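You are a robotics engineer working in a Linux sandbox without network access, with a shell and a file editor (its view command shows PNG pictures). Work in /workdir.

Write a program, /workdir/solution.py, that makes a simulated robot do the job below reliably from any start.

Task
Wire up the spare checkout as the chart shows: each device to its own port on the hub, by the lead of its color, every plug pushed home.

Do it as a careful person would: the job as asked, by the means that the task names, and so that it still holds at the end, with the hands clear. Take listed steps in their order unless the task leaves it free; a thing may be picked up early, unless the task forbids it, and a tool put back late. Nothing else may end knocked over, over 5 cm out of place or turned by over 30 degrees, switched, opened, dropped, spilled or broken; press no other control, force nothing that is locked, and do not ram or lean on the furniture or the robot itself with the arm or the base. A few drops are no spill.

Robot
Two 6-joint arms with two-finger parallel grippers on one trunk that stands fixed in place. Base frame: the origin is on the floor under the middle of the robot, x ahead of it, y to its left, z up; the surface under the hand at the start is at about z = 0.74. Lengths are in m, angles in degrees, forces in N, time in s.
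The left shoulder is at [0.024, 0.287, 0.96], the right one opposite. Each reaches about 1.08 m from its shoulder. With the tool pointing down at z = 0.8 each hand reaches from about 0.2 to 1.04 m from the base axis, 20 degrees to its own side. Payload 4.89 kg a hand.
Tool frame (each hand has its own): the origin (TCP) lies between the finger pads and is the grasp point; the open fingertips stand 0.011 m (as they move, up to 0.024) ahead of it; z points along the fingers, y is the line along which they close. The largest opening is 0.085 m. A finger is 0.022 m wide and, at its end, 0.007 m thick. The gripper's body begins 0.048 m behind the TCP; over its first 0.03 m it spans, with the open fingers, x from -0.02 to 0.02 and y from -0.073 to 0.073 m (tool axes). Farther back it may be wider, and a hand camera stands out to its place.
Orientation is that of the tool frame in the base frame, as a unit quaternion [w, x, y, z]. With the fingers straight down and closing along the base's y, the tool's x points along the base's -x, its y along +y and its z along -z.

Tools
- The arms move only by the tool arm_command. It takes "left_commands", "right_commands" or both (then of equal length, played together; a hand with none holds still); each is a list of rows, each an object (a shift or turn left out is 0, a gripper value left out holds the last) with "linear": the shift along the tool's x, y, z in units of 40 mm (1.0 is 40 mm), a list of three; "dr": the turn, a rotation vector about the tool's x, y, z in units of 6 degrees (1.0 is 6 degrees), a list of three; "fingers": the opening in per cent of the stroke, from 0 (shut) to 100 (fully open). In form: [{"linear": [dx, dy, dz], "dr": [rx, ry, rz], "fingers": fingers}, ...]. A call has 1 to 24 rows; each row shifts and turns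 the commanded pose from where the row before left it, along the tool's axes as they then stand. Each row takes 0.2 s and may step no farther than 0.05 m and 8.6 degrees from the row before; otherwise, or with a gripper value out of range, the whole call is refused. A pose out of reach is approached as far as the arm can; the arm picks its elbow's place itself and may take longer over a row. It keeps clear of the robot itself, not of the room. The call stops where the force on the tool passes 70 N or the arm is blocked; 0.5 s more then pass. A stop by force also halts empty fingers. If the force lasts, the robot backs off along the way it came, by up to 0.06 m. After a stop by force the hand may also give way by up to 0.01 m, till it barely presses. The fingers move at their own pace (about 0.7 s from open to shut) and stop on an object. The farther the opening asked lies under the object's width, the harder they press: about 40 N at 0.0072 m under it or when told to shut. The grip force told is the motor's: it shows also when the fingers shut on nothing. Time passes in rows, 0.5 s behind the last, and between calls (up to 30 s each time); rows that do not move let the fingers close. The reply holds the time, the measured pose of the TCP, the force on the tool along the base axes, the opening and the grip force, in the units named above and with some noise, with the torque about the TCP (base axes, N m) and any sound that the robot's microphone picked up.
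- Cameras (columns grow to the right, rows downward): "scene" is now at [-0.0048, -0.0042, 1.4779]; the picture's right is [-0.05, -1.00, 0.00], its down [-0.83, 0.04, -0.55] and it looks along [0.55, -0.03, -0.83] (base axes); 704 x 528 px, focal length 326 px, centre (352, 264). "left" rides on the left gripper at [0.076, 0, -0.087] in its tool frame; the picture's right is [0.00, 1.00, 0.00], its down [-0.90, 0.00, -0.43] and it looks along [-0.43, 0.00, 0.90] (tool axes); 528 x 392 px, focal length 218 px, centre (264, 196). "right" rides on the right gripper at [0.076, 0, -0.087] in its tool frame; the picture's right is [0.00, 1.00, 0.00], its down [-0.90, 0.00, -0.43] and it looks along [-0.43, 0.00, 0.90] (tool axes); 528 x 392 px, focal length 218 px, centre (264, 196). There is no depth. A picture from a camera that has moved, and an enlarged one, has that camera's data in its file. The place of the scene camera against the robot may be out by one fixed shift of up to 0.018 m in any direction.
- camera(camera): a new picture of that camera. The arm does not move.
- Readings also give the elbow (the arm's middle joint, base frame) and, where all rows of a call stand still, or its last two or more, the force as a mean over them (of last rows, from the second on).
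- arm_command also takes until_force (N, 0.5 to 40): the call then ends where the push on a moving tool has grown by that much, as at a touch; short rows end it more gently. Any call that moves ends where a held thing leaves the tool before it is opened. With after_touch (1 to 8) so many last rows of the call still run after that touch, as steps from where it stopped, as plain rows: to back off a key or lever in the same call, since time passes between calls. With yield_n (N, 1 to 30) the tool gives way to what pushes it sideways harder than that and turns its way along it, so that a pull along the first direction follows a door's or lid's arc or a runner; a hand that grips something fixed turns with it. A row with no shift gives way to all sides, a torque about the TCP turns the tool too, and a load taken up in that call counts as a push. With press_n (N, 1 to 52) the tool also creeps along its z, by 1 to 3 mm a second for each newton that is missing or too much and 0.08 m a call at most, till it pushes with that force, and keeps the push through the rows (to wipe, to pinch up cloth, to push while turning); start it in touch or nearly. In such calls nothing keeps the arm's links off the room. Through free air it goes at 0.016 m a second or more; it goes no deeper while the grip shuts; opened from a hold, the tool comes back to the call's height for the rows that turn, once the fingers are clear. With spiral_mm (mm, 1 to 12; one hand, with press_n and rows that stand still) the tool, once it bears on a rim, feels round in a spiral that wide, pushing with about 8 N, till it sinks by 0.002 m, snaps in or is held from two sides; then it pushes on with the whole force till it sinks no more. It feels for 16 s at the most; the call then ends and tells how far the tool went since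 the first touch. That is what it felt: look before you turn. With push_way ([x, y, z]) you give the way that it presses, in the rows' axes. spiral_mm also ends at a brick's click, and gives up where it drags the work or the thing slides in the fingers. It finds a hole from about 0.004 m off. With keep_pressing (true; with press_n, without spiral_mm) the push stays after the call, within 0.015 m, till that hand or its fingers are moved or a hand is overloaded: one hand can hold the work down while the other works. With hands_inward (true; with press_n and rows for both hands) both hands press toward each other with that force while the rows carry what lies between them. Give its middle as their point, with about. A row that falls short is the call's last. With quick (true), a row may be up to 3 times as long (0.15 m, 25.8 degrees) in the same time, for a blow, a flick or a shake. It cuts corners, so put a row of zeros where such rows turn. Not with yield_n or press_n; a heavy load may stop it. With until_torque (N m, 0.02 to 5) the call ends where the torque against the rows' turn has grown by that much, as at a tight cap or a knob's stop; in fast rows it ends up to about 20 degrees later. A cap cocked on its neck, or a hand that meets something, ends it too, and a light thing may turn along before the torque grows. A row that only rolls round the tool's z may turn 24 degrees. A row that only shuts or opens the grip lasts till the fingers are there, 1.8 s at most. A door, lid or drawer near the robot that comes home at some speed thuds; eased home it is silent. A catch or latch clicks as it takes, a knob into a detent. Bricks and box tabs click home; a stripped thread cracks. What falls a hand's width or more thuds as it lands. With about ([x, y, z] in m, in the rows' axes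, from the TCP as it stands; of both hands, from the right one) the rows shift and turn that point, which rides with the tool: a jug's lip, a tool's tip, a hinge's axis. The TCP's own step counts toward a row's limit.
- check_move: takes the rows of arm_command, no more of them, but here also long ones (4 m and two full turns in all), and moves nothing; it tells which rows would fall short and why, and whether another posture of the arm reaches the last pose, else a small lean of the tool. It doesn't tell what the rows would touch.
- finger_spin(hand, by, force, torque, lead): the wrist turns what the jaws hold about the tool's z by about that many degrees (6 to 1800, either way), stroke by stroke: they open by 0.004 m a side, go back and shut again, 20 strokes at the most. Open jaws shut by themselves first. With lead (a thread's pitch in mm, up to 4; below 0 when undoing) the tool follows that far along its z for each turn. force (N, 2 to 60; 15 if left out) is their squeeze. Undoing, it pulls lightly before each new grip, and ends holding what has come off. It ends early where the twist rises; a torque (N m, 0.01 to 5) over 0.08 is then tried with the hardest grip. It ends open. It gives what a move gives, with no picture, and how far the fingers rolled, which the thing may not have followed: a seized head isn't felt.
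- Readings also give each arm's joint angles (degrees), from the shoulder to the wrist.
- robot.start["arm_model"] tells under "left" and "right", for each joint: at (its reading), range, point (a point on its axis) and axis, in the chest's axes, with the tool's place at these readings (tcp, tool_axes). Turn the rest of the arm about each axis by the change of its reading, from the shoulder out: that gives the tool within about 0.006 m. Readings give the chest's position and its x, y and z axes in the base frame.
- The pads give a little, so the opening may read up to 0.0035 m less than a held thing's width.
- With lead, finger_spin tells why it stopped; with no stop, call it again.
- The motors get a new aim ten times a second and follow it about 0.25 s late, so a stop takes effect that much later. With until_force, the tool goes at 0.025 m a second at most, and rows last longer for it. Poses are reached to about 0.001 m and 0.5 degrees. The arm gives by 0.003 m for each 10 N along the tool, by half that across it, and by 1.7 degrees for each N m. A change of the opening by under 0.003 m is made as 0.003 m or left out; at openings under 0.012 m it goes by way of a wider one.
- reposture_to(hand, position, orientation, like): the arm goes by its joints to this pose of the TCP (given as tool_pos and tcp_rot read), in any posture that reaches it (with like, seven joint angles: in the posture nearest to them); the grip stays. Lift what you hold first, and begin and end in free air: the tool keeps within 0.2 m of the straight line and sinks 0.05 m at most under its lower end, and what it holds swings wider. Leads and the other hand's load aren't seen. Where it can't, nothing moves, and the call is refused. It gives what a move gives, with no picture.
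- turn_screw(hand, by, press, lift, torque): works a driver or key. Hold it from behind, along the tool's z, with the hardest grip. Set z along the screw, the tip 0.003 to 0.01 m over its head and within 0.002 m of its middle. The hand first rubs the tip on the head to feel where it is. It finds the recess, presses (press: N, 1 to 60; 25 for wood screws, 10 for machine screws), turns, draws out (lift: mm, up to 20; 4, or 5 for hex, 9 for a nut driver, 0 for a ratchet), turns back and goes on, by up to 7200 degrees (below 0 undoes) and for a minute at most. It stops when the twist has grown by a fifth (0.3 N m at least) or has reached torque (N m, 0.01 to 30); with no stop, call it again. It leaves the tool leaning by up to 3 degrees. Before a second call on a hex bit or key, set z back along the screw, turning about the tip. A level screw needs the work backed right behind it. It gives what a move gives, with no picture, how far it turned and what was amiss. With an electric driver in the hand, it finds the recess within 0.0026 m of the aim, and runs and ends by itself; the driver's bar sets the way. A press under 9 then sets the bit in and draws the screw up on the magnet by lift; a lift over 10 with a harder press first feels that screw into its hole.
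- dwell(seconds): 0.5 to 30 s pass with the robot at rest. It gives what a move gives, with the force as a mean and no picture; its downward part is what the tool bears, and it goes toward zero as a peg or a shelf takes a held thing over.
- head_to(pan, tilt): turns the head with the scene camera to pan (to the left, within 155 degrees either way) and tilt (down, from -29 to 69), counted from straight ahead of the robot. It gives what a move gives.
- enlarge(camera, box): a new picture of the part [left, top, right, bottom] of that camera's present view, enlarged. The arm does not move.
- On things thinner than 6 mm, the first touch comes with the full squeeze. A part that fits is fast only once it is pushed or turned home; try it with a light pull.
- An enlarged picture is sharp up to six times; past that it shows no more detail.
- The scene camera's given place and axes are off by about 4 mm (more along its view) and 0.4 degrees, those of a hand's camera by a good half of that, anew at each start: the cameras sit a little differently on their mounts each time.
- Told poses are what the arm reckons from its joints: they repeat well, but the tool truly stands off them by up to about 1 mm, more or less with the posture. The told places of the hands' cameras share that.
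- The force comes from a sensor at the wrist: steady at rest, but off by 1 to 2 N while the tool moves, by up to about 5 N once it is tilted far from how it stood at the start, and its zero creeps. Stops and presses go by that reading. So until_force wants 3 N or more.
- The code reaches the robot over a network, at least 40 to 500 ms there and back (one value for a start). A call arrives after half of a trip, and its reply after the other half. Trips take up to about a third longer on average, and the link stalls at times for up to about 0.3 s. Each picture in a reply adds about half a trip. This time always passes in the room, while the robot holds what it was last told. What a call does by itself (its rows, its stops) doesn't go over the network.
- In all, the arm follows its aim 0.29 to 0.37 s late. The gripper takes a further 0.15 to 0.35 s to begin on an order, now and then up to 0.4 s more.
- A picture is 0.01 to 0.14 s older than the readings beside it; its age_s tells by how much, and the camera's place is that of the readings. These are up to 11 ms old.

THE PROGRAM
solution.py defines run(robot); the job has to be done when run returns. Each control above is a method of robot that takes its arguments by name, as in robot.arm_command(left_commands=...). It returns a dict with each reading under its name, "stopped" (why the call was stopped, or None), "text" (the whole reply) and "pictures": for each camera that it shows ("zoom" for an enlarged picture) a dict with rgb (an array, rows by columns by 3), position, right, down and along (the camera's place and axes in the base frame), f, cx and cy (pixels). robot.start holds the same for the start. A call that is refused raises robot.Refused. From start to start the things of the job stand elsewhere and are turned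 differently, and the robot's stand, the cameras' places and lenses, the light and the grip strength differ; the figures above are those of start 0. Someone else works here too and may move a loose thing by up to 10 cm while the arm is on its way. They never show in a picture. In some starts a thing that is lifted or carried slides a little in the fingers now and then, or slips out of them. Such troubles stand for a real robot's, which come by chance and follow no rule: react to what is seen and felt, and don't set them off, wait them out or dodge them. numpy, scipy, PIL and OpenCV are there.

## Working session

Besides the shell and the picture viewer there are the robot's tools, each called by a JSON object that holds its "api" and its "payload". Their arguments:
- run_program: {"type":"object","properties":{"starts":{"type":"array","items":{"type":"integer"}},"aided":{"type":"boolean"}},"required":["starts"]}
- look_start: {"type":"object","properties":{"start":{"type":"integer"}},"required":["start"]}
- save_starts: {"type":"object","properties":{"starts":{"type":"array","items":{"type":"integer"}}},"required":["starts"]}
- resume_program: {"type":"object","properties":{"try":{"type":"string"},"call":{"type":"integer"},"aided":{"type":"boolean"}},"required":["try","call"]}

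Start 0 reads:
time_s: 0.0
left_tool_pos: [0.5398, 0.1504, 1.0852]
left_tcp_rot: [0.0, 0.0, 1.0, 0.0]
left_ft_force: [0.0, 0.0, 0.0]
left_torque: [0.0, 0.0, 0.0]
left_opening: 0.0852
left_gripper_force: 0.0
left_joint angles: [15.3, 6.2, 0.0, 91.9, 98.1, 90.0, 15.3]
left_elbow: [0.102, 0.4008, 1.3831]
right_tool_pos: [0.7157, -0.3654, 1.0218]
right_tcp_rot: [0.001, -0.001, 1.0, -0.002]
right_ft_force: [0.0, 0.0, 0.0]
right_torque: [0.0, 0.0, 0.0]
right_opening: 0.0852
right_gripper_force: 0.0
right_joint angles: [-7.0, 22.4, 0.0, 80.8, 103.3, 90.1, -7.0]
right_elbow: [0.2219, -0.4329, 1.3531]
chest position: [-0.0001, 0.0, 0.9601]
chest axes: [[1.0, 0.0004, 0.0], [-0.0004, 1.0, 0.0], [0.0, 0.0, 1.0]]
head pan, tilt: [-3.0, 56.4]
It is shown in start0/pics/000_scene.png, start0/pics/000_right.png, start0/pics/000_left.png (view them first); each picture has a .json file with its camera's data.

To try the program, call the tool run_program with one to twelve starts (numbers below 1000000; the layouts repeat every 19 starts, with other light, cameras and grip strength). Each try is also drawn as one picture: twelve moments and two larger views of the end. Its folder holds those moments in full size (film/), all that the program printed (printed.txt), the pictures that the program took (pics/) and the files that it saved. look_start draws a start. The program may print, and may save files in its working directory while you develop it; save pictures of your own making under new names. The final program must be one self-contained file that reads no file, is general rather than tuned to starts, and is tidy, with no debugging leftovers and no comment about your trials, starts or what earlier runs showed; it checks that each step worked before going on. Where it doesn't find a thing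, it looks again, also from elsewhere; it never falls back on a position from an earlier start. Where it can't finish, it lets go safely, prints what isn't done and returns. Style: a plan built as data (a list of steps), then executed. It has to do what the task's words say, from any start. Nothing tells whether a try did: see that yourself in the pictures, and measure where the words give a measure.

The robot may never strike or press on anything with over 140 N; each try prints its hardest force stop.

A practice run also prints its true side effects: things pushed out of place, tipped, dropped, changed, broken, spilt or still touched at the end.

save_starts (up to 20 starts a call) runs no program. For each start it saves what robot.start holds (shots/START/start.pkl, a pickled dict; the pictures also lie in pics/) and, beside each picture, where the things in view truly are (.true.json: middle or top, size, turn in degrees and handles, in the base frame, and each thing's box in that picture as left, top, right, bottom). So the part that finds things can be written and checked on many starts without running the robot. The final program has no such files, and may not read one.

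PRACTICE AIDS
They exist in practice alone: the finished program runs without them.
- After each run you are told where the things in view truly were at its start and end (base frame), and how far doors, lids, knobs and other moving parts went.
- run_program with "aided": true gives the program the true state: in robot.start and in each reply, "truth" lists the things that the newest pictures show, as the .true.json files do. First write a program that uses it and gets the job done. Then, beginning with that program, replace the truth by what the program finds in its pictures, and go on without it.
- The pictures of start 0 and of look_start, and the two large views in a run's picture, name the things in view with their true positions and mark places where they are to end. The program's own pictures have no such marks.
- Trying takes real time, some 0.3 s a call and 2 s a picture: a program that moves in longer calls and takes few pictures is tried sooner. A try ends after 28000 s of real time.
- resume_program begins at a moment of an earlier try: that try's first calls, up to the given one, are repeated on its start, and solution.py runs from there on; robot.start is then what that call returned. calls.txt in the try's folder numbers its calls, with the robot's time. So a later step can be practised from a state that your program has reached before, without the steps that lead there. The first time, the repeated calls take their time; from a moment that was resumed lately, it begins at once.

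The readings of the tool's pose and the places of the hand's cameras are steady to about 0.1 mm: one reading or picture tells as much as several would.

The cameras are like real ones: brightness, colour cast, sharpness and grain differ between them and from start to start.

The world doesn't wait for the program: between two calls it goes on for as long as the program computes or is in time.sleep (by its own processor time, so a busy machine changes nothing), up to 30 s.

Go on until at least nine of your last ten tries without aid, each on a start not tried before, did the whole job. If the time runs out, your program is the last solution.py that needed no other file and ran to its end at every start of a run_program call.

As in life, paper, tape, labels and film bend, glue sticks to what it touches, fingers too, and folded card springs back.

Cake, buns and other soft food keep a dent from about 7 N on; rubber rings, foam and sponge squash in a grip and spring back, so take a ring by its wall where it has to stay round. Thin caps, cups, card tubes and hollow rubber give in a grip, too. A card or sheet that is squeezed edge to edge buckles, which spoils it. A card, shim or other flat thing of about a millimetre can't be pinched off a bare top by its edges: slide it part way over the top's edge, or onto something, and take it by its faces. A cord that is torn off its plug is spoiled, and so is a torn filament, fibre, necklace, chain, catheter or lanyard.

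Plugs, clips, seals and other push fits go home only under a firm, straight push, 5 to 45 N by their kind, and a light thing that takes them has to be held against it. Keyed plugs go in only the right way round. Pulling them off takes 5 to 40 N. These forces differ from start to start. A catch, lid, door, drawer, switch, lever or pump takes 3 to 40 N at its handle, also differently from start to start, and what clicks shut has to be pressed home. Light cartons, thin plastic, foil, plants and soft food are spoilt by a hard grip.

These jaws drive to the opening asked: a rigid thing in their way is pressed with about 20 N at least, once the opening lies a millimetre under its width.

```bash
cd /workdir; ls -laR . | head -50; for f in start0/pics/*.json; do echo $f; cat $f; echo; done; nproc; free -g; python3 -V
```

```text
.:
total 16
drwxr-xr-x  4 agent agent 4096 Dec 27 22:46 .
drwxr-xr-x 22 root  root  4096 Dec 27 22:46 ..
drwxr-xr-x  2 agent agent 4096 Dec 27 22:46 pics
drwxr-xr-x  3 agent agent 4096 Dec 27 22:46 start0

./pics:
total 8
drwxr-xr-x 2 agent agent 4096 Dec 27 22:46 .
drwxr-xr-x 4 agent agent 4096 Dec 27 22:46 ..

./start0:
total 12
drwxr-xr-x 3 agent agent 4096 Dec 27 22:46 .
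drwxr-xr-x 4 agent agent 4096 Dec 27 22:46 ..
drwxr-xr-x 2 agent agent 4096 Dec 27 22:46 pics

./start0/pics:
total 1180
drwxr-xr-x 2 agent agent   4096 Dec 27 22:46 .
drwxr-xr-x 3 agent agent   4096 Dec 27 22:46 ..
-rw-r--r-- 1 agent agent    197 Jan  1  1970 000_left.json
-rw-r--r-- 1 agent agent 336185 Jan  1  1970 000_left.png
-rw-r--r-- 1 agent agent    196 Jan  1  1970 000_right.json
-rw-r--r-- 1 agent agent 299920 Jan  1  1970 000_right.png
-rw-r--r-- 1 agent agent    201 Jan  1  1970 000_scene.json
-rw-r--r-- 1 agent agent 544369 Jan  1  1970 000_scene.png
start0/pics/000_left.json
{"position": [0.4644, 0.1506, 1.1725], "right": [-0.0005, 1.0, -0.0005], "down": [0.9014, 0.0007, 0.4329], "along": [0.4329, -0.0003, -0.9014], "f": 217.6, "cx": 264.0, "cy": 196.0, "age_s": 0.027}
start0/pics/000_right.json
{"position": [0.6393, -0.365, 1.1094], "right": [-0.0014, 1.0, -0.003], "down": [0.9012, 0.0026, 0.4335], "along": [0.4335, -0.0021, -0.9012], "f": 217.6, "cx": 264.0, "cy": 196.0, "age_s": 0.048}
start0/pics/000_scene.json
{"position": [-0.0048, -0.0042, 1.4779], "right": [-0.0514, -0.9987, 0.0], "down": [-0.8316, 0.0428, -0.5537], "along": [0.5529, -0.0285, -0.8327], "f": 325.9, "cx": 352.0, "cy": 264.0, "age_s": 0.035}
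2
               total        used        free      shared  buff/cache   available
Mem:               3           0           3           0           0           3
Swap:              0           0           0
Python 3.13.15
```

View /workdir/start0/pics/000_scene.png

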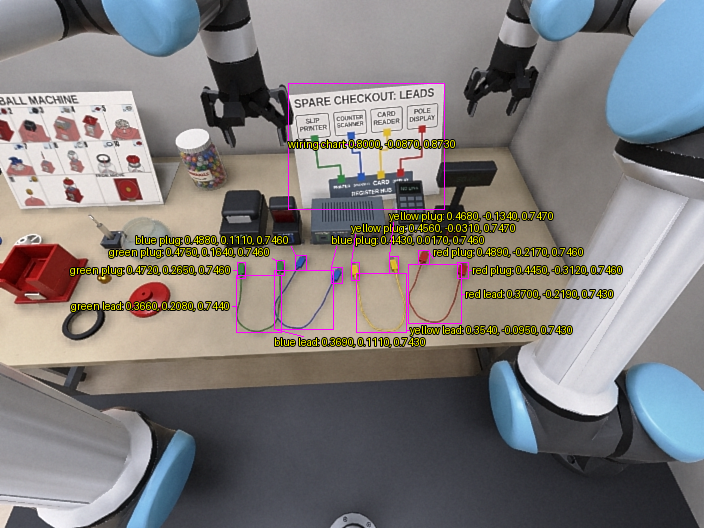

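View /workdir/start0/pics/000_right.png

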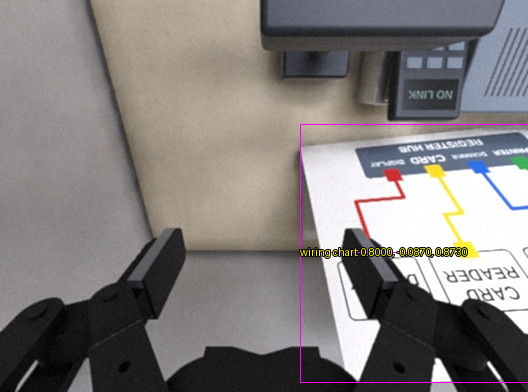

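View /workdir/start0/pics/000_left.png

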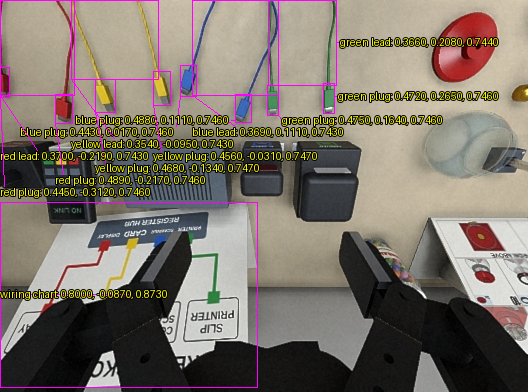

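{"api": "save_starts", "payload": {"starts": [0,1,2,3,4,5,6,7,8,9,10,11,12,13,14,15,16,17,18]}}

```text
shots/0: start.pkl, pics/000_scene.true.json, pics/000_right.true.json, pics/000_left.true.json
shots/1: start.pkl, pics/000_scene.true.json, pics/000_right.true.json, pics/000_left.true.json
shots/2: start.pkl, pics/000_scene.true.json, pics/000_right.true.json, pics/000_left.true.json
shots/3: start.pkl, pics/000_scene.true.json, pics/000_right.true.json, pics/000_left.true.json
shots/4: start.pkl, pics/000_scene.true.json, pics/000_right.true.json, pics/000_left.true.json
shots/5: start.pkl, pics/000_scene.true.json, pics/000_right.true.json, pics/000_left.true.json
shots/6: start.pkl, pics/000_scene.true.json, pics/000_right.true.json, pics/000_left.true.json
shots/7: start.pkl, pics/000_scene.true.json, pics/000_right.true.json, pics/000_left.true.json
shots/8: start.pkl, pics/000_scene.true.json, pics/000_right.true.json, pics/000_left.true.json
shots/9: start.pkl, pics/000_scene.true.json, pics/000_right.true.json, pics/000_left.true.json
shots/10: start.pkl, pics/000_scene.true.json, pics/000_right.true.json, pics/000_left.true.json
shots/11: start.pkl, pics/000_scene.true.json, pics/000_right.true.json, pics/000_left.true.json
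shots/12: start.pkl, pics/000_scene.true.json, pics/000_right.true.json, pics/000_left.true.json
shots/13: start.pkl, pics/000_scene.true.json, pics/000_right.true.json, pics/000_left.true.json
shots/14: start.pkl, pics/000_scene.true.json, pics/000_right.true.json, pics/000_left.true.json
shots/15: start.pkl, pics/000_scene.true.json, pics/000_right.true.json, pics/000_left.true.json
shots/16: start.pkl, pics/000_scene.true.json, pics/000_right.true.json, pics/000_left.true.json
shots/17: start.pkl, pics/000_scene.true.json, pics/000_right.true.json, pics/000_left.true.json
shots/18: start.pkl, pics/000_scene.true.json, pics/000_right.true.json, pics/000_left.true.json
```

{"api": "look_start", "payload": {"start": 1}}

```text
time_s: 0.0
left_tool_pos: [0.5397, 0.1522, 1.0076]
left_tcp_rot: [0.0, 0.0, 1.0, 0.0]
left_ft_force: [0.0, 0.0, 0.0]
left_torque: [0.0, 0.0, 0.0]
left_opening: 0.0852
left_gripper_force: 0.1
left_joint angles: [15.1, 8.5, 0.0, 101.0, 109.5, 90.0, 15.1]
left_elbow: [0.1188, 0.397, 1.38]
right_tool_pos: [0.5456, -0.3197, 1.0545]
right_tcp_rot: [0.0, 0.0, 1.0, 0.0]
right_ft_force: [0.0, 0.0, 0.0]
right_torque: [0.0, 0.0, 0.0]
right_opening: 0.0852
right_gripper_force: 0.0
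right_joint angles: [-4.0, -0.6, 0.0, 103.7, 103.0, 90.0, -4.0]
right_elbow: [0.0562, -0.413, 1.3852]
chest position: [-0.0002, 0.0, 0.96]
chest axes: [[1.0, 0.0, 0.0], [0.0, 1.0, 0.0], [0.0, 0.0, 1.0]]
head pan, tilt: [-4.7, 56.7]
pictures: runs/002_start1/pics/000_scene.png, runs/002_start1/pics/000_right.png, runs/002_start1/pics/000_left.png
```

```bash
cd /workdir; ls -R shots/0 runs; cat shots/0/pics/000_scene.true.json; echo; cat shots/0/pics/000_left.true.json; python3 -c "
import pickle
s=pickle.load(open('shots/0/start.pkl','rb'))
for k,v in s.items():
    if k=='pictures':
        for c,p in v.items(): print(c,{a:(b.shape if a=='rgb' else b) for a,b in p.items()})
    else: print(k,repr(v))
"; pip list 2>/dev/null
```

```text
runs:
002_start1

runs/002_start1:
pics

runs/002_start1/pics:
000_left.json
000_left.png
000_right.json
000_right.png
000_scene.json
000_scene.png

shots/0:
pics
start.pkl

shots/0/pics:
000_left.json
000_left.png
000_left.true.json
000_right.json
000_right.png
000_right.true.json
000_scene.json
000_scene.png
000_scene.true.json
{"time_s": 0.0, "things": [{"name": "green lead", "centre": [0.366, 0.208, 0.744], "corners": [[0.318, 0.243, 0.742], [0.314, 0.169, 0.745], [0.452, 0.163, 0.746], [0.449, 0.262, 0.746]], "top_z": 0.746, "box": [236, 275, 281, 332]}, {"name": "green plug", "centre": [0.475, 0.164, 0.746], "size": [0.018, 0.012, 0.049], "yaw": -86.0, "tilt": 89, "foot_top_z": [0.74, 0.753], "box": [276, 260, 284, 275]}, {"name": "green plug", "centre": [0.472, 0.265, 0.746], "size": [0.018, 0.012, 0.049], "yaw": -83.0, "tilt": 90, "foot_top_z": [0.74, 0.752], "box": [237, 262, 245, 278]}, {"name": "blue lead", "centre": [0.369, 0.111, 0.743], "corners": [[0.306, 0.1, 0.742], [0.423, 0.027, 0.746], [0.468, 0.121, 0.746], [0.348,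 0.167, 0.742]], "top_z": 0.746, "box": [274, 270, 333, 329]}, {"name": "blue plug", "centre": [0.443, 0.017, 0.746], "size": [0.018, 0.012, 0.049], "yaw": -116.0, "tilt": 90, "foot_top_z": [0.74, 0.752], "box": [331, 267, 342, 283]}, {"name": "blue plug", "centre": [0.488, 0.111, 0.746], "size": [0.018, 0.012, 0.049], "yaw": -115.0, "tilt": 90, "foot_top_z": [0.74, 0.752], "box": [295, 255, 306, 270]}, {"name": "yellow lead", "centre": [0.354, -0.095, 0.743], "corners": [[0.297, -0.069, 0.742], [0.302, -0.132, 0.742], [0.444, -0.137, 0.747], [0.432, -0.034, 0.747]], "top_z": 0.747, "box": [356, 273, 406, 332]}, {"name": "yellow plug", "centre": [0.456, -0.031, 0.747], "size": [0.016, 0.014, 0.053], "yaw": -83.0, "tilt": 90, "foot_top_z": [0.74, 0.754], "box": [351, 262, 359, 280]}, {"name": "yellow plug", "centre": [0.468, -0.134, 0.747], "size": [0.016, 0.014, 0.053], "yaw": -83.0, "tilt": 90, "foot_top_z": [0.74, 0.754], "box": [389, 256, 398, 273]}, {"name": "red lead", "centre": [0.37, -0.219, 0.743], "corners": [[0.306, -0.225, 0.742], [0.425, -0.302, 0.746], [0.469, -0.208, 0.746], [0.353, -0.163, 0.742]], "top_z": 0.746, "box": [408, 264, 461, 323]}, {"name": "red plug", "centre": [0.489, -0.217, 0.746], "size": [0.021, 0.012, 0.049], "yaw": -115.0, "tilt": 90, "foot_top_z": [0.74, 0.752], "box": [418, 250, 429, 264]}, {"name": "red plug", "centre": [0.445, -0.312, 0.746], "size": [0.021, 0.012, 0.049], "yaw": -115.0, "tilt": 90, "foot_top_z": [0.74, 0.752], "box": [457, 262, 468, 278]}, {"name": "wiring chart", "centre": [0.8, -0.087, 0.873], "size": [0.42, 0.193, 0.265], "yaw": -84.0, "tilt": 0, "foot_top_z": [0.74, 1.005], "box": [288, 83, 444, 209]}]}
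{"time_s": 0.0, "things": [{"name": "green lead", "centre": [0.366, 0.208, 0.744], "corners": [[0.318, 0.243, 0.742], [0.314, 0.169, 0.745], [0.452, 0.163, 0.746], [0.449, 0.262, 0.746]], "top_z": 0.746, "box": [268, 0, 336, 85]}, {"name": "green plug", "centre": [0.475, 0.164, 0.746], "size": [0.018, 0.012, 0.049], "yaw": -86.0, "tilt": 89, "foot_top_z": [0.74, 0.753], "box": [267, 85, 278, 115]}, {"name": "green plug", "centre": [0.472, 0.265, 0.746], "size": [0.018, 0.012, 0.049], "yaw": -83.0, "tilt": 90, "foot_top_z": [0.74, 0.752], "box": [323, 83, 334, 113]}, {"name": "blue lead", "centre": [0.369, 0.111, 0.743], "corners": [[0.306, 0.1, 0.742], [0.423, 0.027, 0.746], [0.468, 0.121, 0.746], [0.348, 0.167, 0.742]], "top_z": 0.746, "box": [192, 0, 278, 95]}, {"name": "blue plug", "centre": [0.443, 0.017, 0.746], "size": [0.018, 0.012, 0.049], "yaw": -116.0, "tilt": 90, "foot_top_z": [0.74, 0.752], "box": [180, 65, 196, 96]}, {"name": "blue plug", "centre": [0.488, 0.111, 0.746], "size": [0.018, 0.012, 0.049], "yaw": -115.0, "tilt": 90, "foot_top_z": [0.74, 0.752], "box": [235, 94, 251, 122]}, {"name": "yellow lead", "centre": [0.354, -0.095, 0.743], "corners": [[0.297, -0.069, 0.742], [0.302, -0.132, 0.742], [0.444, -0.137, 0.747], [0.432, -0.034, 0.747]], "top_z": 0.747, "box": [71, 0, 158, 79]}, {"name": "yellow plug", "centre": [0.456, -0.031, 0.747], "size": [0.016, 0.014, 0.053], "yaw": -83.0, "tilt": 90, "foot_top_z": [0.74, 0.754], "box": [153, 71, 170, 105]}, {"name": "yellow plug", "centre": [0.468, -0.134, 0.747], "size": [0.016, 0.014, 0.053], "yaw": -83.0, "tilt": 90, "foot_top_z": [0.74, 0.754], "box": [95, 79, 115, 112]}, {"name": "red lead", "centre": [0.37, -0.219, 0.743], "corners": [[0.306, -0.225, 0.742], [0.425, -0.302, 0.746], [0.469, -0.208, 0.746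], [0.353, -0.163, 0.742]], "top_z": 0.746, "box": [0, 0, 74, 95]}, {"name": "red plug", "centre": [0.489, -0.217, 0.746], "size": [0.021, 0.012, 0.049], "yaw": -115.0, "tilt": 90, "foot_top_z": [0.74, 0.752], "box": [55, 94, 72, 123]}, {"name": "red plug", "centre": [0.445, -0.312, 0.746], "size": [0.021, 0.012, 0.049], "yaw": -115.0, "tilt": 90, "foot_top_z": [0.74, 0.752], "box": [0, 67, 9, 97]}, {"name": "wiring chart", "centre": [0.8, -0.087, 0.873], "size": [0.42, 0.193, 0.265], "yaw": -84.0, "tilt": 0, "foot_top_z": [0.74, 1.005], "box": [0, 202, 257, 387]}]}stopped None
text 'time_s: 0.0\nleft_tool_pos: [0.5398, 0.1504, 1.0852]\nleft_tcp_rot: [0.0, 0.0, 1.0, 0.0]\nleft_ft_force: [0.0, 0.0, 0.0]\nleft_torque: [0.0, 0.0, 0.0]\nleft_opening: 0.0852\nleft_gripper_force: 0.0\nleft_joint angles: [15.3, 6.2, 0.0, 91.9, 98.1, 90.0, 15.3]\nleft_elbow: [0.102, 0.4008, 1.3831]\nright_tool_pos: [0.7157, -0.3654, 1.0218]\nright_tcp_rot: [0.001, -0.001, 1.0, -0.002]\nright_ft_force: [0.0, 0.0, 0.0]\nright_torque: [0.0, 0.0, 0.0]\nright_opening: 0.0852\nright_gripper_force: 0.0\nright_joint angles: [-7.0, 22.4, 0.0, 80.8, 103.3, 90.1, -7.0]\nright_elbow: [0.2219, -0.4329, 1.3531]\nchest position: [-0.0001, 0.0, 0.9601]\nchest axes: [[1.0, 0.0004, 0.0], [-0.0004, 1.0, 0.0], [0.0, 0.0, 1.0]]\nhead pan, tilt: [-3.0, 56.4]'
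time_s 0.0
left_tool_pos [0.5398, 0.1504, 1.0852]
left_tcp_rot [0.0, 0.0, 1.0, 0.0]
left_ft_force [0.0, 0.0, 0.0]
left_torque [0.0, 0.0, 0.0]
left_opening 0.0852
left_gripper_force 0.0
left_joint angles [15.3, 6.2, 0.0, 91.9, 98.1, 90.0, 15.3]
left_elbow [0.102, 0.4008, 1.3831]
right_tool_pos [0.7157, -0.3654, 1.0218]
right_tcp_rot [0.001, -0.001, 1.0, -0.002]
right_ft_force [0.0, 0.0, 0.0]
right_torque [0.0, 0.0, 0.0]
right_opening 0.0852
right_gripper_force 0.0
right_joint angles [-7.0, 22.4, 0.0, 80.8, 103.3, 90.1, -7.0]
right_elbow [0.2219, -0.4329, 1.3531]
chest position [-0.0001, 0.0, 0.9601]
chest axes [[1.0, 0.0004, 0.0], [-0.0004, 1.0, 0.0], [0.0, 0.0, 1.0]]
head pan, tilt [-3.0, 56.4]
scene {'position': array([-0.0048, -0.0042,  1.4779]), 'right': array([-0.0514, -0.9987,  0.    ]), 'down': array([-0.8316,  0.0428, -0.5537]), 'along': array([ 0.5529, -0.0285, -0.8327]), 'f': 325.9, 'cx': 352.0, 'cy': 264.0, 'age_s': 0.035, 'rgb': (528, 704, 3)}
right {'position': array([ 0.6393, -0.365 ,  1.1094]), 'right': array([-0.0014,  1.    , -0.003 ]), 'down': array([0.9012, 0.0026, 0.4335]), 'along': array([ 0.4335, -0.0021, -0.9012]), 'f': 217.6, 'cx': 264.0, 'cy': 196.0, 'age_s': 0.048, 'rgb': (392, 528, 3)}
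left {'position': array([0.4644, 0.1506, 1.1725]), 'right': array([-5.e-04,  1.e+00, -5.e-04]), 'down': array([9.014e-01, 7.000e-04, 4.329e-01]), 'along': array([ 4.329e-01, -3.000e-04, -9.014e-01]), 'f': 217.6, 'cx': 264.0, 'cy': 196.0, 'age_s': 0.027, 'rgb': (392, 528, 3)}
arm_model {'left': {'at': [15.26, 6.2, 0.0, 91.9, 98.13, 89.99, 15.28], 'range': [[-170.0, 170.0], [-95.0, 112.0], [0.0, 0.0], [2.0, 164.0], [-66.0, 273.0], [-170.0, 170.0], [-175.0, 175.0]], 'point': [[0.06, 0.42, 0.0], [0.0237, 0.2869, 0.0], [0.0237, 0.2869, 0.0], [0.1024, 0.4012, 0.4225], [0.4769, 0.299, 0.3673], [0.4434, 0.1765, 0.3673], [0.54, 0.1501, 0.2674]], 'axis': [[0.0, 0.0, -1.0], [0.2632, 0.9647, 0.0], [0.0, 0.0, 0.0], [0.2632, 0.9647, 0.0], [-0.2632, -0.9647, 0.0], [0.9647, -0.2632, 0.0006], [-0.0006, 0.0003, 1.0]], 'slides': [False, False, False, False, False, False, False], 'tcp': [0.54, 0.1501, 0.1253], 'tool_axes': [[-1.0, -0.0003, -0.0006], [-0.0003, 1.0, -0.0003], [0.0006, -0.0003, -1.0]]}, 'right': {'at': [-6.97, 22.41, 0.0, 80.75, 103.26, 90.14, -7.03], 'range': [[-170.0, 170.0], [-95.0, 112.0], [0.0, 0.0], [2.0, 164.0], [-66.0, 273.0], [-170.0, 170.0], [-175.0, 175.0]], 'point': [[0.06, -0.42, 0.0], [0.0767, -0.283, 0.0], [0.0767, -0.283, 0.0], [0.2217, -0.4327, 0.3929], [0.6006, -0.479, 0.3036], [0.616, -0.3529, 0.3036], [0.7154, -0.3653, 0.2038]], 'axis': [[0.0, 0.0, 1.0], [0.1213, 0.9926, 0.0], [0.0, 0.0, 0.0], [0.1213, 0.9926, 0.0], [-0.1213, -0.9926, 0.0], [-0.9926, 0.1213, -0.0018], [0.0014, -0.0026, -1.0]], 'slides': [False, False, False, False, False, False, False], 'tcp': [0.7156, -0.3657, 0.0618], 'tool_axes': [[-1.0, -0.001, -0.0014], [-0.001, 1.0, -0.0026], [0.0014, -0.0026, -1.0]]}}
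```

View /workdir/runs/002_start1/pics/000_scene.png

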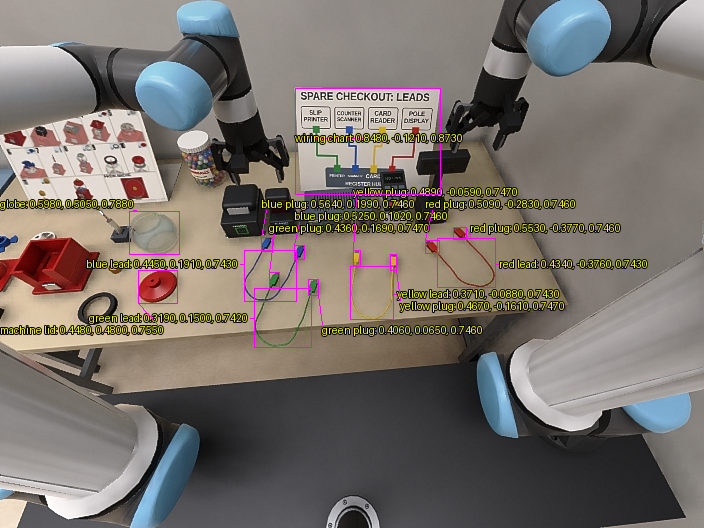

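```bash
cd /workdir; mkdir -p dev; cat > dev/mont.py <<'E'
import sys
from PIL import Image, ImageDraw
def mont(ims, cols, out, labels=None):
    w=max(i.width for i in ims); h=max(i.height for i in ims)
    rows=(len(ims)+cols-1)//cols
    M=Image.new('RGB',(w*cols,h*rows))
    for k,i in enumerate(ims):
        i=i.copy()
        if labels: ImageDraw.Draw(i).text((3,3),str(labels[k]),fill=(255,0,255))
        M.paste(i,((k%cols)*w,(k//cols)*h))
    M.save(out)
E
python3 -c "
import sys; sys.path.insert(0,'dev')
from mont import *
import pickle
for part,rg in enumerate([range(0,9),range(9,19)]):
    ims=[Image.fromarray(pickle.load(open(f'shots/{s}/start.pkl','rb'))['pictures']['scene']['rgb']).crop((160,60,560,380)).resize((600,480),Image.LANCZOS) for s in rg]
    mont(ims,3,f'dev/m{part}.png',list(rg))
"
python3 - <<'E'
import json,pickle
for s in range(19):
    t=json.load(open(f'/workdir/shots/{s}/pics/000_scene.true.json'))
    st=pickle.load(open(f'/workdir/shots/{s}/start.pkl','rb'))
    print(s, st['left_tool_pos'], st['right_tool_pos'], st['head pan, tilt'], st['chest position'], st['pictures']['scene']['f'], st['pictures']['left']['f'], st['pictures']['right']['f'])
    for th in t['things']:
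        if 'lead' in th['name']: continue
        print('   ',th['name'],th['centre'],th.get('size'),th.get('yaw'),th.get('tilt'))
E
```

```text
0 [0.5398, 0.1504, 1.0852] [0.7157, -0.3654, 1.0218] [-3.0, 56.4] [-0.0001, 0.0, 0.9601] 325.9 217.6 217.6
    green plug [0.475, 0.164, 0.746] [0.018, 0.012, 0.049] -86.0 89
    green plug [0.472, 0.265, 0.746] [0.018, 0.012, 0.049] -83.0 90
    blue plug [0.443, 0.017, 0.746] [0.018, 0.012, 0.049] -116.0 90
    blue plug [0.488, 0.111, 0.746] [0.018, 0.012, 0.049] -115.0 90
    yellow plug [0.456, -0.031, 0.747] [0.016, 0.014, 0.053] -83.0 90
    yellow plug [0.468, -0.134, 0.747] [0.016, 0.014, 0.053] -83.0 90
    red plug [0.489, -0.217, 0.746] [0.021, 0.012, 0.049] -115.0 90
    red plug [0.445, -0.312, 0.746] [0.021, 0.012, 0.049] -115.0 90
    wiring chart [0.8, -0.087, 0.873] [0.42, 0.193, 0.265] -84.0 0
1 [0.5397, 0.1522, 1.0076] [0.5456, -0.3197, 1.0545] [-4.7, 56.7] [-0.0002, 0.0, 0.96] 305.6 217.6 217.6
    green plug [0.406, 0.065, 0.746] [0.018, 0.012, 0.049] -108.0 90
    green plug [0.436, 0.169, 0.747] [0.018, 0.012, 0.049] -110.0 88
    blue plug [0.525, 0.102, 0.746] [0.018, 0.012, 0.049] -112.0 90
    blue plug [0.564, 0.199, 0.746] [0.018, 0.012, 0.049] -112.0 90
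    yellow plug [0.489, -0.059, 0.747] [0.016, 0.014, 0.053] -102.0 90
    yellow plug [0.467, -0.161, 0.747] [0.016, 0.014, 0.053] -102.0 90
    red plug [0.509, -0.283, 0.746] [0.021, 0.012, 0.049] -65.0 90
    red plug [0.553, -0.377, 0.746] [0.021, 0.012, 0.049] -65.0 90
    globe [0.598, 0.505, 0.788] [0.119, 0.119, 0.096] 90.0 0
    wiring chart [0.848, -0.121, 0.873] [0.42, 0.193, 0.265] -97.0 0
    machine lid [0.448, 0.48, 0.755] [0.097, 0.097, 0.031] 90.0 0
2 [0.5515, 0.0986, 1.0461] [0.5877, -0.4313, 1.0959] [-16.6, 55.3] [0.0002, -0.0001, 0.9599] 299.5 217.6 217.6
    green plug [0.501, 0.097, 0.746] [0.018, 0.012, 0.049] -115.0 90
    green plug [0.545, 0.192, 0.746] [0.018, 0.012, 0.049] -115.0 90
    blue plug [0.581, -0.019, 0.746] [0.018, 0.012, 0.049] -100.0 90
    blue plug [0.6, 0.083, 0.746] [0.018, 0.012, 0.049] -100.0 90
    yellow plug [0.562, -0.146, 0.747] [0.016, 0.014, 0.053] -106.0 90
    yellow plug [0.534, -0.246, 0.747] [0.016, 0.014, 0.053] -106.0 90
    red plug [0.496, -0.357, 0.746] [0.021, 0.012, 0.049] -60.0 90
    red plug [0.549, -0.447, 0.746] [0.021, 0.012, 0.049] -60.0 90
    machine lid [0.498, 0.38, 0.755] [0.097, 0.097, 0.031] 90.0 0
    globe [0.648, 0.405, 0.788] [0.119, 0.119, 0.096] 90.0 0
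    wiring chart [0.91, -0.044, 0.873] [0.42, 0.193, 0.265] -90.0 0
3 [0.6238, 0.2819, 1.0142] [0.4988, -0.2551, 1.1099] [-1.9, 55.4] [0.0001, -0.0002, 0.96] 345.6 217.6 217.6
    green plug [0.486, 0.179, 0.746] [0.018, 0.012, 0.049] -113.0 90
    green plug [0.525, 0.275, 0.746] [0.018, 0.012, 0.049] -113.0 90
    blue plug [0.422, -0.082, 0.746] [0.018, 0.012, 0.049] -117.0 89
    blue plug [0.474, 0.01, 0.746] [0.018, 0.012, 0.049] -119.0 90
    yellow plug [0.507, -0.036, 0.747] [0.016, 0.014, 0.053] -93.0 90
    yellow plug [0.506, -0.14, 0.747] [0.016, 0.014, 0.053] -92.0 90
    red plug [0.539, -0.271, 0.746] [0.021, 0.012, 0.049] -93.0 90
    red plug [0.534, -0.375, 0.746] [0.021, 0.012, 0.049] -93.0 90
    globe [0.598, 0.505, 0.788] [0.119, 0.119, 0.096] 90.0 0
    gumball refill jar [0.878, 0.41, 0.815] [0.104, 0.104, 0.151] -102.0 0
    machine lid [0.448, 0.48, 0.755] [0.097, 0.097, 0.031] 90.0 0
    center rod [0.633, 0.625, 0.799] [0.016, 0.016, 0.11] 90.0 0
4 [0.553, 0.09, 1.0499] [0.5906, -0.4087, 1.0655] [-14.7, 59.3] [-0.0001, 0.0002, 0.9599] 319.6 217.6 217.6
    green plug [0.405, -0.046, 0.746] [0.018, 0.012, 0.049] -70.0 90
    green plug [0.356, 0.051, 0.746] [0.018, 0.012, 0.049] -69.0 90
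    blue plug [0.498, -0.087, 0.746] [0.018, 0.012, 0.049] -66.0 90
    blue plug [0.456, 0.008, 0.746] [0.018, 0.012, 0.049] -67.0 90
    yellow plug [0.464, -0.139, 0.747] [0.016, 0.014, 0.053] -76.0 90
    yellow plug [0.488, -0.241, 0.747] [0.016, 0.014, 0.053] -77.0 90
    red plug [0.394, -0.226, 0.746] [0.021, 0.012, 0.049] -67.0 88
    red plug [0.435, -0.322, 0.746] [0.021, 0.012, 0.049] -66.0 90
    wiring chart [0.802, -0.178, 0.873] [0.42, 0.193, 0.265] -88.0 0
    globe [0.548, 0.405, 0.788] [0.119, 0.119, 0.096] 90.0 0
    gumball refill jar [0.828, 0.31, 0.815] [0.104, 0.104, 0.151] -102.0 0
    machine lid [0.398, 0.38, 0.755] [0.097, 0.097, 0.031] 90.0 0
5 [0.5421, 0.1449, 1.001] [0.6179, -0.2372, 1.0136] [3.4, 58.4] [0.0001, 0.0001, 0.96] 266.8 217.6 217.6
    green plug [0.455, 0.064, 0.746] [0.018, 0.012, 0.049] -105.0 90
    green plug [0.483, 0.164, 0.746] [0.018, 0.012, 0.049] -105.0 90
    blue plug [0.379, -0.111, 0.746] [0.018, 0.012, 0.049] -118.0 90
    blue plug [0.428, -0.019, 0.746] [0.018, 0.012, 0.049] -118.0 90
    yellow plug [0.503, -0.043, 0.747] [0.016, 0.014, 0.053] -110.0 90
    yellow plug [0.467, -0.141, 0.747] [0.016, 0.014, 0.053] -110.0 90
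    red plug [0.478, -0.206, 0.746] [0.021, 0.012, 0.049] -98.0 90
    red plug [0.464, -0.309, 0.746] [0.021, 0.012, 0.049] -98.0 90
    wiring chart [0.807, 0.059, 0.873] [0.42, 0.193, 0.265] -96.0 0
    globe [0.548, 0.505, 0.788] [0.119, 0.119, 0.096] 90.0 0
    gumball refill jar [0.828, 0.41, 0.815] [0.104, 0.104, 0.151] -102.0 0
    machine lid [0.398, 0.48, 0.755] [0.097, 0.097, 0.031] 90.0 0
6 [0.5683, 0.2606, 1.0104] [0.6744, -0.2471, 1.0102] [-4.0, 59.2] [-0.0001, 0.0001, 0.9599] 363.5 217.6 217.6
    green plug [0.41, 0.185, 0.746] [0.018, 0.012, 0.049] -84.0 90
    green plug [0.399, 0.289, 0.746] [0.018, 0.012, 0.049] -84.0 90
    blue plug [0.472, 0.026, 0.746] [0.018, 0.012, 0.049] -96.0 90
    blue plug [0.483, 0.13, 0.746] [0.018, 0.012, 0.049] -96.0 90
    yellow plug [0.397, 0.051, 0.747] [0.016, 0.014, 0.053] -64.0 90
    yellow plug [0.442, -0.043, 0.747] [0.016, 0.014, 0.053] -64.0 90
    red plug [0.381, -0.117, 0.746] [0.021, 0.012, 0.049] -100.0 90
    red plug [0.364, -0.22, 0.746] [0.021, 0.012, 0.049] -100.0 90
    globe [0.548, 0.505, 0.788] [0.119, 0.119, 0.096] 90.0 0
    gumball refill jar [0.828, 0.41, 0.815] [0.104, 0.104, 0.151] -102.0 0
    wiring chart [0.826, 0.059, 0.873] [0.42, 0.193, 0.265] -89.0 0
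    machine lid [0.398, 0.48, 0.755] [0.097, 0.097, 0.031] 90.0 0
7 [0.5345, 0.1682, 1.1012] [0.6909, -0.3349, 1.0498] [-6.6, 55.5] [0.0, 0.0002, 0.9601] 295.5 217.6 217.6
    green plug [0.519, 0.183, 0.746] [0.018, 0.012, 0.049] -63.0 90
    green plug [0.472, 0.276, 0.746] [0.018, 0.012, 0.049] -63.0 90
    blue plug [0.518, -0.034, 0.746] [0.018, 0.012, 0.049] -101.0 90
    blue plug [0.537, 0.068, 0.746] [0.018, 0.012, 0.049] -101.0 90
    yellow plug [0.501, -0.114, 0.747] [0.016, 0.014, 0.053] -84.0 90
    yellow plug [0.511, -0.218, 0.747] [0.016, 0.014, 0.053] -84.0 90
    red plug [0.431, -0.242, 0.746] [0.021, 0.012, 0.049] -87.0 90
    red plug [0.437, -0.346, 0.746] [0.021, 0.012, 0.049] -87.0 90
    wiring chart [0.85, -0.079, 0.873] [0.42, 0.193, 0.265] -94.0 0
    globe [0.598, 0.455, 0.788] [0.119, 0.119, 0.096] 90.0 0
    machine lid [0.448, 0.43, 0.755] [0.097, 0.097, 0.031] 90.0 0
8 [0.5517, 0.0998, 1.0639] [0.6801, -0.3723, 1.0682] [-8.7, 55.5] [-0.0, -0.0001, 0.96] 271.9 217.6 217.6
    green plug [0.482, 0.131, 0.746] [0.018, 0.012, 0.049] -102.0 90
    green plug [0.504, 0.232, 0.746] [0.018, 0.012, 0.049] -102.0 90
    blue plug [0.475, -0.024, 0.746] [0.018, 0.012, 0.049] -107.0 90
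    blue plug [0.508, 0.075, 0.746] [0.018, 0.012, 0.049] -108.0 90
    yellow plug [0.483, 0.023, 0.747] [0.016, 0.014, 0.053] -94.0 90
    yellow plug [0.493, -0.084, 0.747] [0.016, 0.014, 0.053] -90.0 90
    red plug [0.463, -0.288, 0.746] [0.021, 0.012, 0.049] -102.0 90
    red plug [0.441, -0.39, 0.746] [0.021, 0.012, 0.049] -102.0 90
    wiring chart [0.84, -0.123, 0.873] [0.42, 0.193, 0.265] -94.0 0
9 [0.6415, 0.2209, 1.0892] [0.5598, -0.2403, 1.1028] [1.9, 57.2] [0.0, -0.0001, 0.9601] 262.5 217.6 217.6
    green plug [0.473, 0.229, 0.746] [0.018, 0.012, 0.049] -100.0 90
    green plug [0.491, 0.331, 0.746] [0.018, 0.012, 0.049] -100.0 90
    blue plug [0.425, -0.022, 0.746] [0.018, 0.012, 0.049] -105.0 90
    blue plug [0.451, 0.078, 0.746] [0.018, 0.012, 0.049] -105.0 90
    yellow plug [0.458, -0.089, 0.747] [0.016, 0.014, 0.053] -67.0 90
    yellow plug [0.499, -0.184, 0.747] [0.016, 0.014, 0.053] -67.0 90
    red plug [0.48, -0.283, 0.746] [0.021, 0.012, 0.049] -66.0 90
    red plug [0.522, -0.379, 0.746] [0.021, 0.012, 0.049] -66.0 90
    gumball refill jar [0.828, 0.41, 0.815] [0.104, 0.104, 0.151] -102.0 0
    wiring chart [0.809, -0.02, 0.873] [0.42, 0.193, 0.265] -92.0 0
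    globe [0.548, 0.505, 0.788] [0.119, 0.119, 0.096] 90.0 0
10 [0.5405, 0.1487, 1.0903] [0.5526, -0.324, 1.1082] [-8.6, 56.8] [-0.0, 0.0001, 0.96] 294.3 217.6 217.6
    green plug [0.465, 0.076, 0.746] [0.018, 0.012, 0.049] -68.0 89
    green plug [0.425, 0.172, 0.746] [0.018, 0.012, 0.049] -67.0 90
    blue plug [0.605, -0.001, 0.746] [0.018, 0.012, 0.049] -87.0 90
    blue plug [0.599, 0.103, 0.746] [0.018, 0.012, 0.049] -87.0 90
    yellow plug [0.53, -0.037, 0.747] [0.016, 0.014, 0.053] -103.0 90
    yellow plug [0.506, -0.138, 0.747] [0.016, 0.014, 0.053] -103.0 90
    red plug [0.574, -0.197, 0.746] [0.021, 0.012, 0.049] -79.0 90
    red plug [0.594, -0.299, 0.746] [0.021, 0.012, 0.049] -79.0 90
11 [0.6011, 0.2159, 1.0255] [0.5842, -0.3105, 1.0117] [1.0, 60.3] [0.0001, 0.0, 0.9599] 353.1 217.6 217.6
    green plug [0.394, 0.216, 0.746] [0.018, 0.012, 0.049] -117.0 90
    green plug [0.441, 0.308, 0.746] [0.018, 0.012, 0.049] -117.0 90
    blue plug [0.403, 0.025, 0.746] [0.018, 0.012, 0.049] -84.0 90
    blue plug [0.392, 0.128, 0.746] [0.018, 0.012, 0.049] -84.0 90
    yellow plug [0.429, -0.13, 0.747] [0.016, 0.014, 0.053] -80.0 90
    yellow plug [0.446, -0.233, 0.747] [0.016, 0.014, 0.053] -80.0 90
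    red plug [0.347, -0.216, 0.746] [0.021, 0.012, 0.049] -76.0 88
    red plug [0.373, -0.317, 0.746] [0.021, 0.012, 0.049] -76.0 90
    wiring chart [0.744, -0.099, 0.873] [0.42, 0.193, 0.265] -92.0 0
    gumball refill jar [0.778, 0.41, 0.815] [0.104, 0.104, 0.151] -102.0 0
    globe [0.498, 0.505, 0.788] [0.119, 0.119, 0.096] 90.0 0
12 [0.5632, 0.2613, 1.0251] [0.5705, -0.2106, 1.1021] [-13.0, 60.7] [0.0001, -0.0, 0.9601] 357.5 217.6 217.6
    green plug [0.418, 0.062, 0.746] [0.018, 0.012, 0.049] -65.0 90
    green plug [0.38, 0.158, 0.746] [0.018, 0.012, 0.049] -69.0 90
    blue plug [0.452, 0.009, 0.746] [0.018, 0.012, 0.049] -91.0 90
    blue plug [0.456, 0.119, 0.746] [0.018, 0.012, 0.049] -92.0 90
    yellow plug [0.461, -0.04, 0.747] [0.016, 0.014, 0.053] -79.0 90
    yellow plug [0.482, -0.142, 0.747] [0.016, 0.014, 0.053] -79.0 90
    red plug [0.481, -0.27, 0.746] [0.021, 0.012, 0.049] -90.0 90
    red plug [0.48, -0.374, 0.746] [0.021, 0.012, 0.049] -90.0 90
    globe [0.548, 0.505, 0.788] [0.119, 0.119, 0.096] 90.0 0
    wiring chart [0.793, -0.113, 0.873] [0.42, 0.193, 0.265] -90.0 0
    gumball refill jar [0.828, 0.41, 0.815] [0.104, 0.104, 0.151] -102.0 0
    machine lid [0.398, 0.48, 0.755] [0.097, 0.097, 0.031] 90.0 0
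13 [0.5842, 0.1772, 1.0286] [0.6567, -0.4016, 1.0116] [3.4, 56.9] [-0.0, 0.0001, 0.96] 319.8 217.6 217.6
    green plug [0.462, 0.205, 0.746] [0.018, 0.012, 0.049] -97.0 90
    green plug [0.474, 0.308, 0.746] [0.018, 0.012, 0.049] -97.0 90
    blue plug [0.499, 0.008, 0.746] [0.018, 0.012, 0.049] -85.0 90
    blue plug [0.491, 0.112, 0.746] [0.018, 0.012, 0.049] -86.0 90
    yellow plug [0.486, 0.049, 0.747] [0.016, 0.014, 0.053] -81.0 90
    yellow plug [0.5, -0.054, 0.747] [0.016, 0.014, 0.053] -84.0 90
    red plug [0.464, -0.21, 0.746] [0.021, 0.012, 0.049] -108.0 90
    red plug [0.431, -0.308, 0.746] [0.021, 0.012, 0.049] -108.0 90
    wiring chart [0.802, 0.037, 0.873] [0.42, 0.193, 0.265] -91.0 0
    gumball refill jar [0.828, 0.41, 0.815] [0.104, 0.104, 0.151] -102.0 0
    globe [0.548, 0.505, 0.788] [0.119, 0.119, 0.096] 90.0 0
14 [0.7175, 0.3513, 1.0137] [0.5134, -0.2258, 1.1016] [-3.3, 55.2] [0.0, -0.0001, 0.96] 283.9 217.6 217.6
    green plug [0.501, 0.072, 0.746] [0.018, 0.012, 0.049] -108.0 90
    green plug [0.548, 0.172, 0.746] [0.018, 0.012, 0.049] -112.0 90
    blue plug [0.481, 0.025, 0.746] [0.018, 0.012, 0.049] -86.0 90
    blue plug [0.47, 0.133, 0.746] [0.018, 0.012, 0.049] -86.0 90
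    yellow plug [0.497, -0.033, 0.747] [0.016, 0.014, 0.053] -75.0 90
    yellow plug [0.524, -0.134, 0.747] [0.016, 0.014, 0.053] -75.0 90
    red plug [0.474, -0.201, 0.746] [0.021, 0.012, 0.049] -99.0 90
    red plug [0.457, -0.304, 0.746] [0.021, 0.012, 0.049] -99.0 90
    gumball refill jar [0.878, 0.41, 0.815] [0.104, 0.104, 0.151] -102.0 0
    globe [0.598, 0.505, 0.788] [0.119, 0.119, 0.096] 90.0 0
    wiring chart [0.881, 0.08, 0.873] [0.42, 0.193, 0.265] -89.0 0
    center rod [0.633, 0.625, 0.799] [0.016, 0.016, 0.11] 90.0 0
15 [0.6586, 0.3174, 1.0126] [0.6789, -0.315, 1.0567] [-6.1, 57.6] [0.0001, 0.0, 0.9601] 347.8 217.6 217.6
    green plug [0.48, 0.183, 0.746] [0.018, 0.012, 0.049] -71.0 90
    green plug [0.446, 0.281, 0.746] [0.018, 0.012, 0.049] -69.0 90
    blue plug [0.41, 0.029, 0.746] [0.018, 0.012, 0.049] -121.0 90
    blue plug [0.464, 0.117, 0.746] [0.018, 0.012, 0.049] -119.0 88
    yellow plug [0.477, -0.08, 0.747] [0.016, 0.014, 0.053] -107.0 90
    yellow plug [0.447, -0.18, 0.747] [0.016, 0.014, 0.053] -107.0 90
    red plug [0.493, -0.26, 0.746] [0.021, 0.012, 0.049] -115.0 90
    red plug [0.449, -0.354, 0.746] [0.021, 0.012, 0.049] -115.0 90
    gumball refill jar [0.828, 0.41, 0.815] [0.104, 0.104, 0.151] -102.0 0
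    globe [0.548, 0.505, 0.788] [0.119, 0.119, 0.096] 90.0 0
    wiring chart [0.795, -0.069, 0.873] [0.42, 0.193, 0.265] -95.0 0
    center rod [0.583, 0.625, 0.799] [0.016, 0.016, 0.11] 90.0 0
16 [0.5328, 0.1729, 1.0402] [0.7014, -0.3248, 1.008] [-7.4, 58.5] [-0.0001, -0.0001, 0.9599] 284.3 217.6 217.6
    green plug [0.415, 0.049, 0.746] [0.018, 0.012, 0.049] -101.0 89
    green plug [0.419, 0.159, 0.746] [0.018, 0.012, 0.049] -99.0 90
    blue plug [0.494, 0.006, 0.746] [0.018, 0.012, 0.049] -75.0 90
    blue plug [0.467, 0.106, 0.746] [0.018, 0.012, 0.049] -76.0 90
    yellow plug [0.447, -0.039, 0.747] [0.016, 0.014, 0.053] -91.0 90
    yellow plug [0.445, -0.143, 0.747] [0.016, 0.014, 0.053] -91.0 90
    red plug [0.447, -0.241, 0.746] [0.021, 0.012, 0.049] -77.0 90
    red plug [0.47, -0.343, 0.746] [0.021, 0.012, 0.049] -77.0 90
    wiring chart [0.82, 0.062, 0.873] [0.42, 0.193, 0.265] -88.0 0
    globe [0.548, 0.505, 0.788] [0.119, 0.119, 0.096] 90.0 0
    gumball refill jar [0.828, 0.41, 0.815] [0.104, 0.104, 0.151] -102.0 0
    machine lid [0.398, 0.48, 0.755] [0.097, 0.097, 0.031] 90.0 0
17 [0.5535, 0.087, 1.0475] [0.5912, -0.3945, 1.0467] [-13.1, 53.4] [-0.0002, 0.0001, 0.96] 361.1 217.6 217.6
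    green plug [0.61, 0.1, 0.746] [0.018, 0.012, 0.049] -76.0 90
    green plug [0.584, 0.201, 0.746] [0.018, 0.012, 0.049] -76.0 90
    blue plug [0.516, -0.096, 0.746] [0.018, 0.012, 0.049] -94.0 90
    blue plug [0.523, 0.008, 0.746] [0.018, 0.012, 0.049] -94.0 90
    yellow plug [0.571, -0.194, 0.747] [0.016, 0.014, 0.053] -106.0 90
    yellow plug [0.542, -0.294, 0.747] [0.016, 0.014, 0.053] -106.0 90
    red plug [0.592, -0.337, 0.746] [0.021, 0.012, 0.049] -87.0 90
    red plug [0.597, -0.441, 0.746] [0.021, 0.012, 0.049] -87.0 90
    machine lid [0.498, 0.38, 0.755] [0.097, 0.097, 0.031] 90.0 0
    globe [0.648, 0.405, 0.788] [0.119, 0.119, 0.096] 90.0 0
18 [0.5906, 0.2116, 1.0103] [0.5249, -0.1962, 1.0124] [-3.3, 56.6] [0.0001, 0.0, 0.9601] 322.7 217.6 217.6
    green plug [0.443, 0.197, 0.746] [0.018, 0.012, 0.049] -108.0 90
    green plug [0.476, 0.296, 0.746] [0.018, 0.012, 0.049] -108.0 90
    blue plug [0.441, -0.006, 0.746] [0.018, 0.012, 0.049] -103.0 90
    blue plug [0.464, 0.095, 0.746] [0.018, 0.012, 0.049] -103.0 90
    yellow plug [0.441, -0.08, 0.747] [0.016, 0.014, 0.053] -63.0 90
    yellow plug [0.488, -0.172, 0.747] [0.016, 0.014, 0.053] -63.0 90
    red plug [0.508, -0.286, 0.746] [0.021, 0.012, 0.049] -90.0 90
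    red plug [0.507, -0.39, 0.746] [0.021, 0.012, 0.049] -90.0 90
    wiring chart [0.797, -0.049, 0.873] [0.42, 0.193, 0.265] -89.0 0
    gumball refill jar [0.828, 0.41, 0.815] [0.104, 0.104, 0.151] -102.0 0
    globe [0.548, 0.505, 0.788] [0.119, 0.119, 0.096] 90.0 0
    machine lid [0.398, 0.48, 0.755] [0.097, 0.097, 0.031] 90.0 0
```

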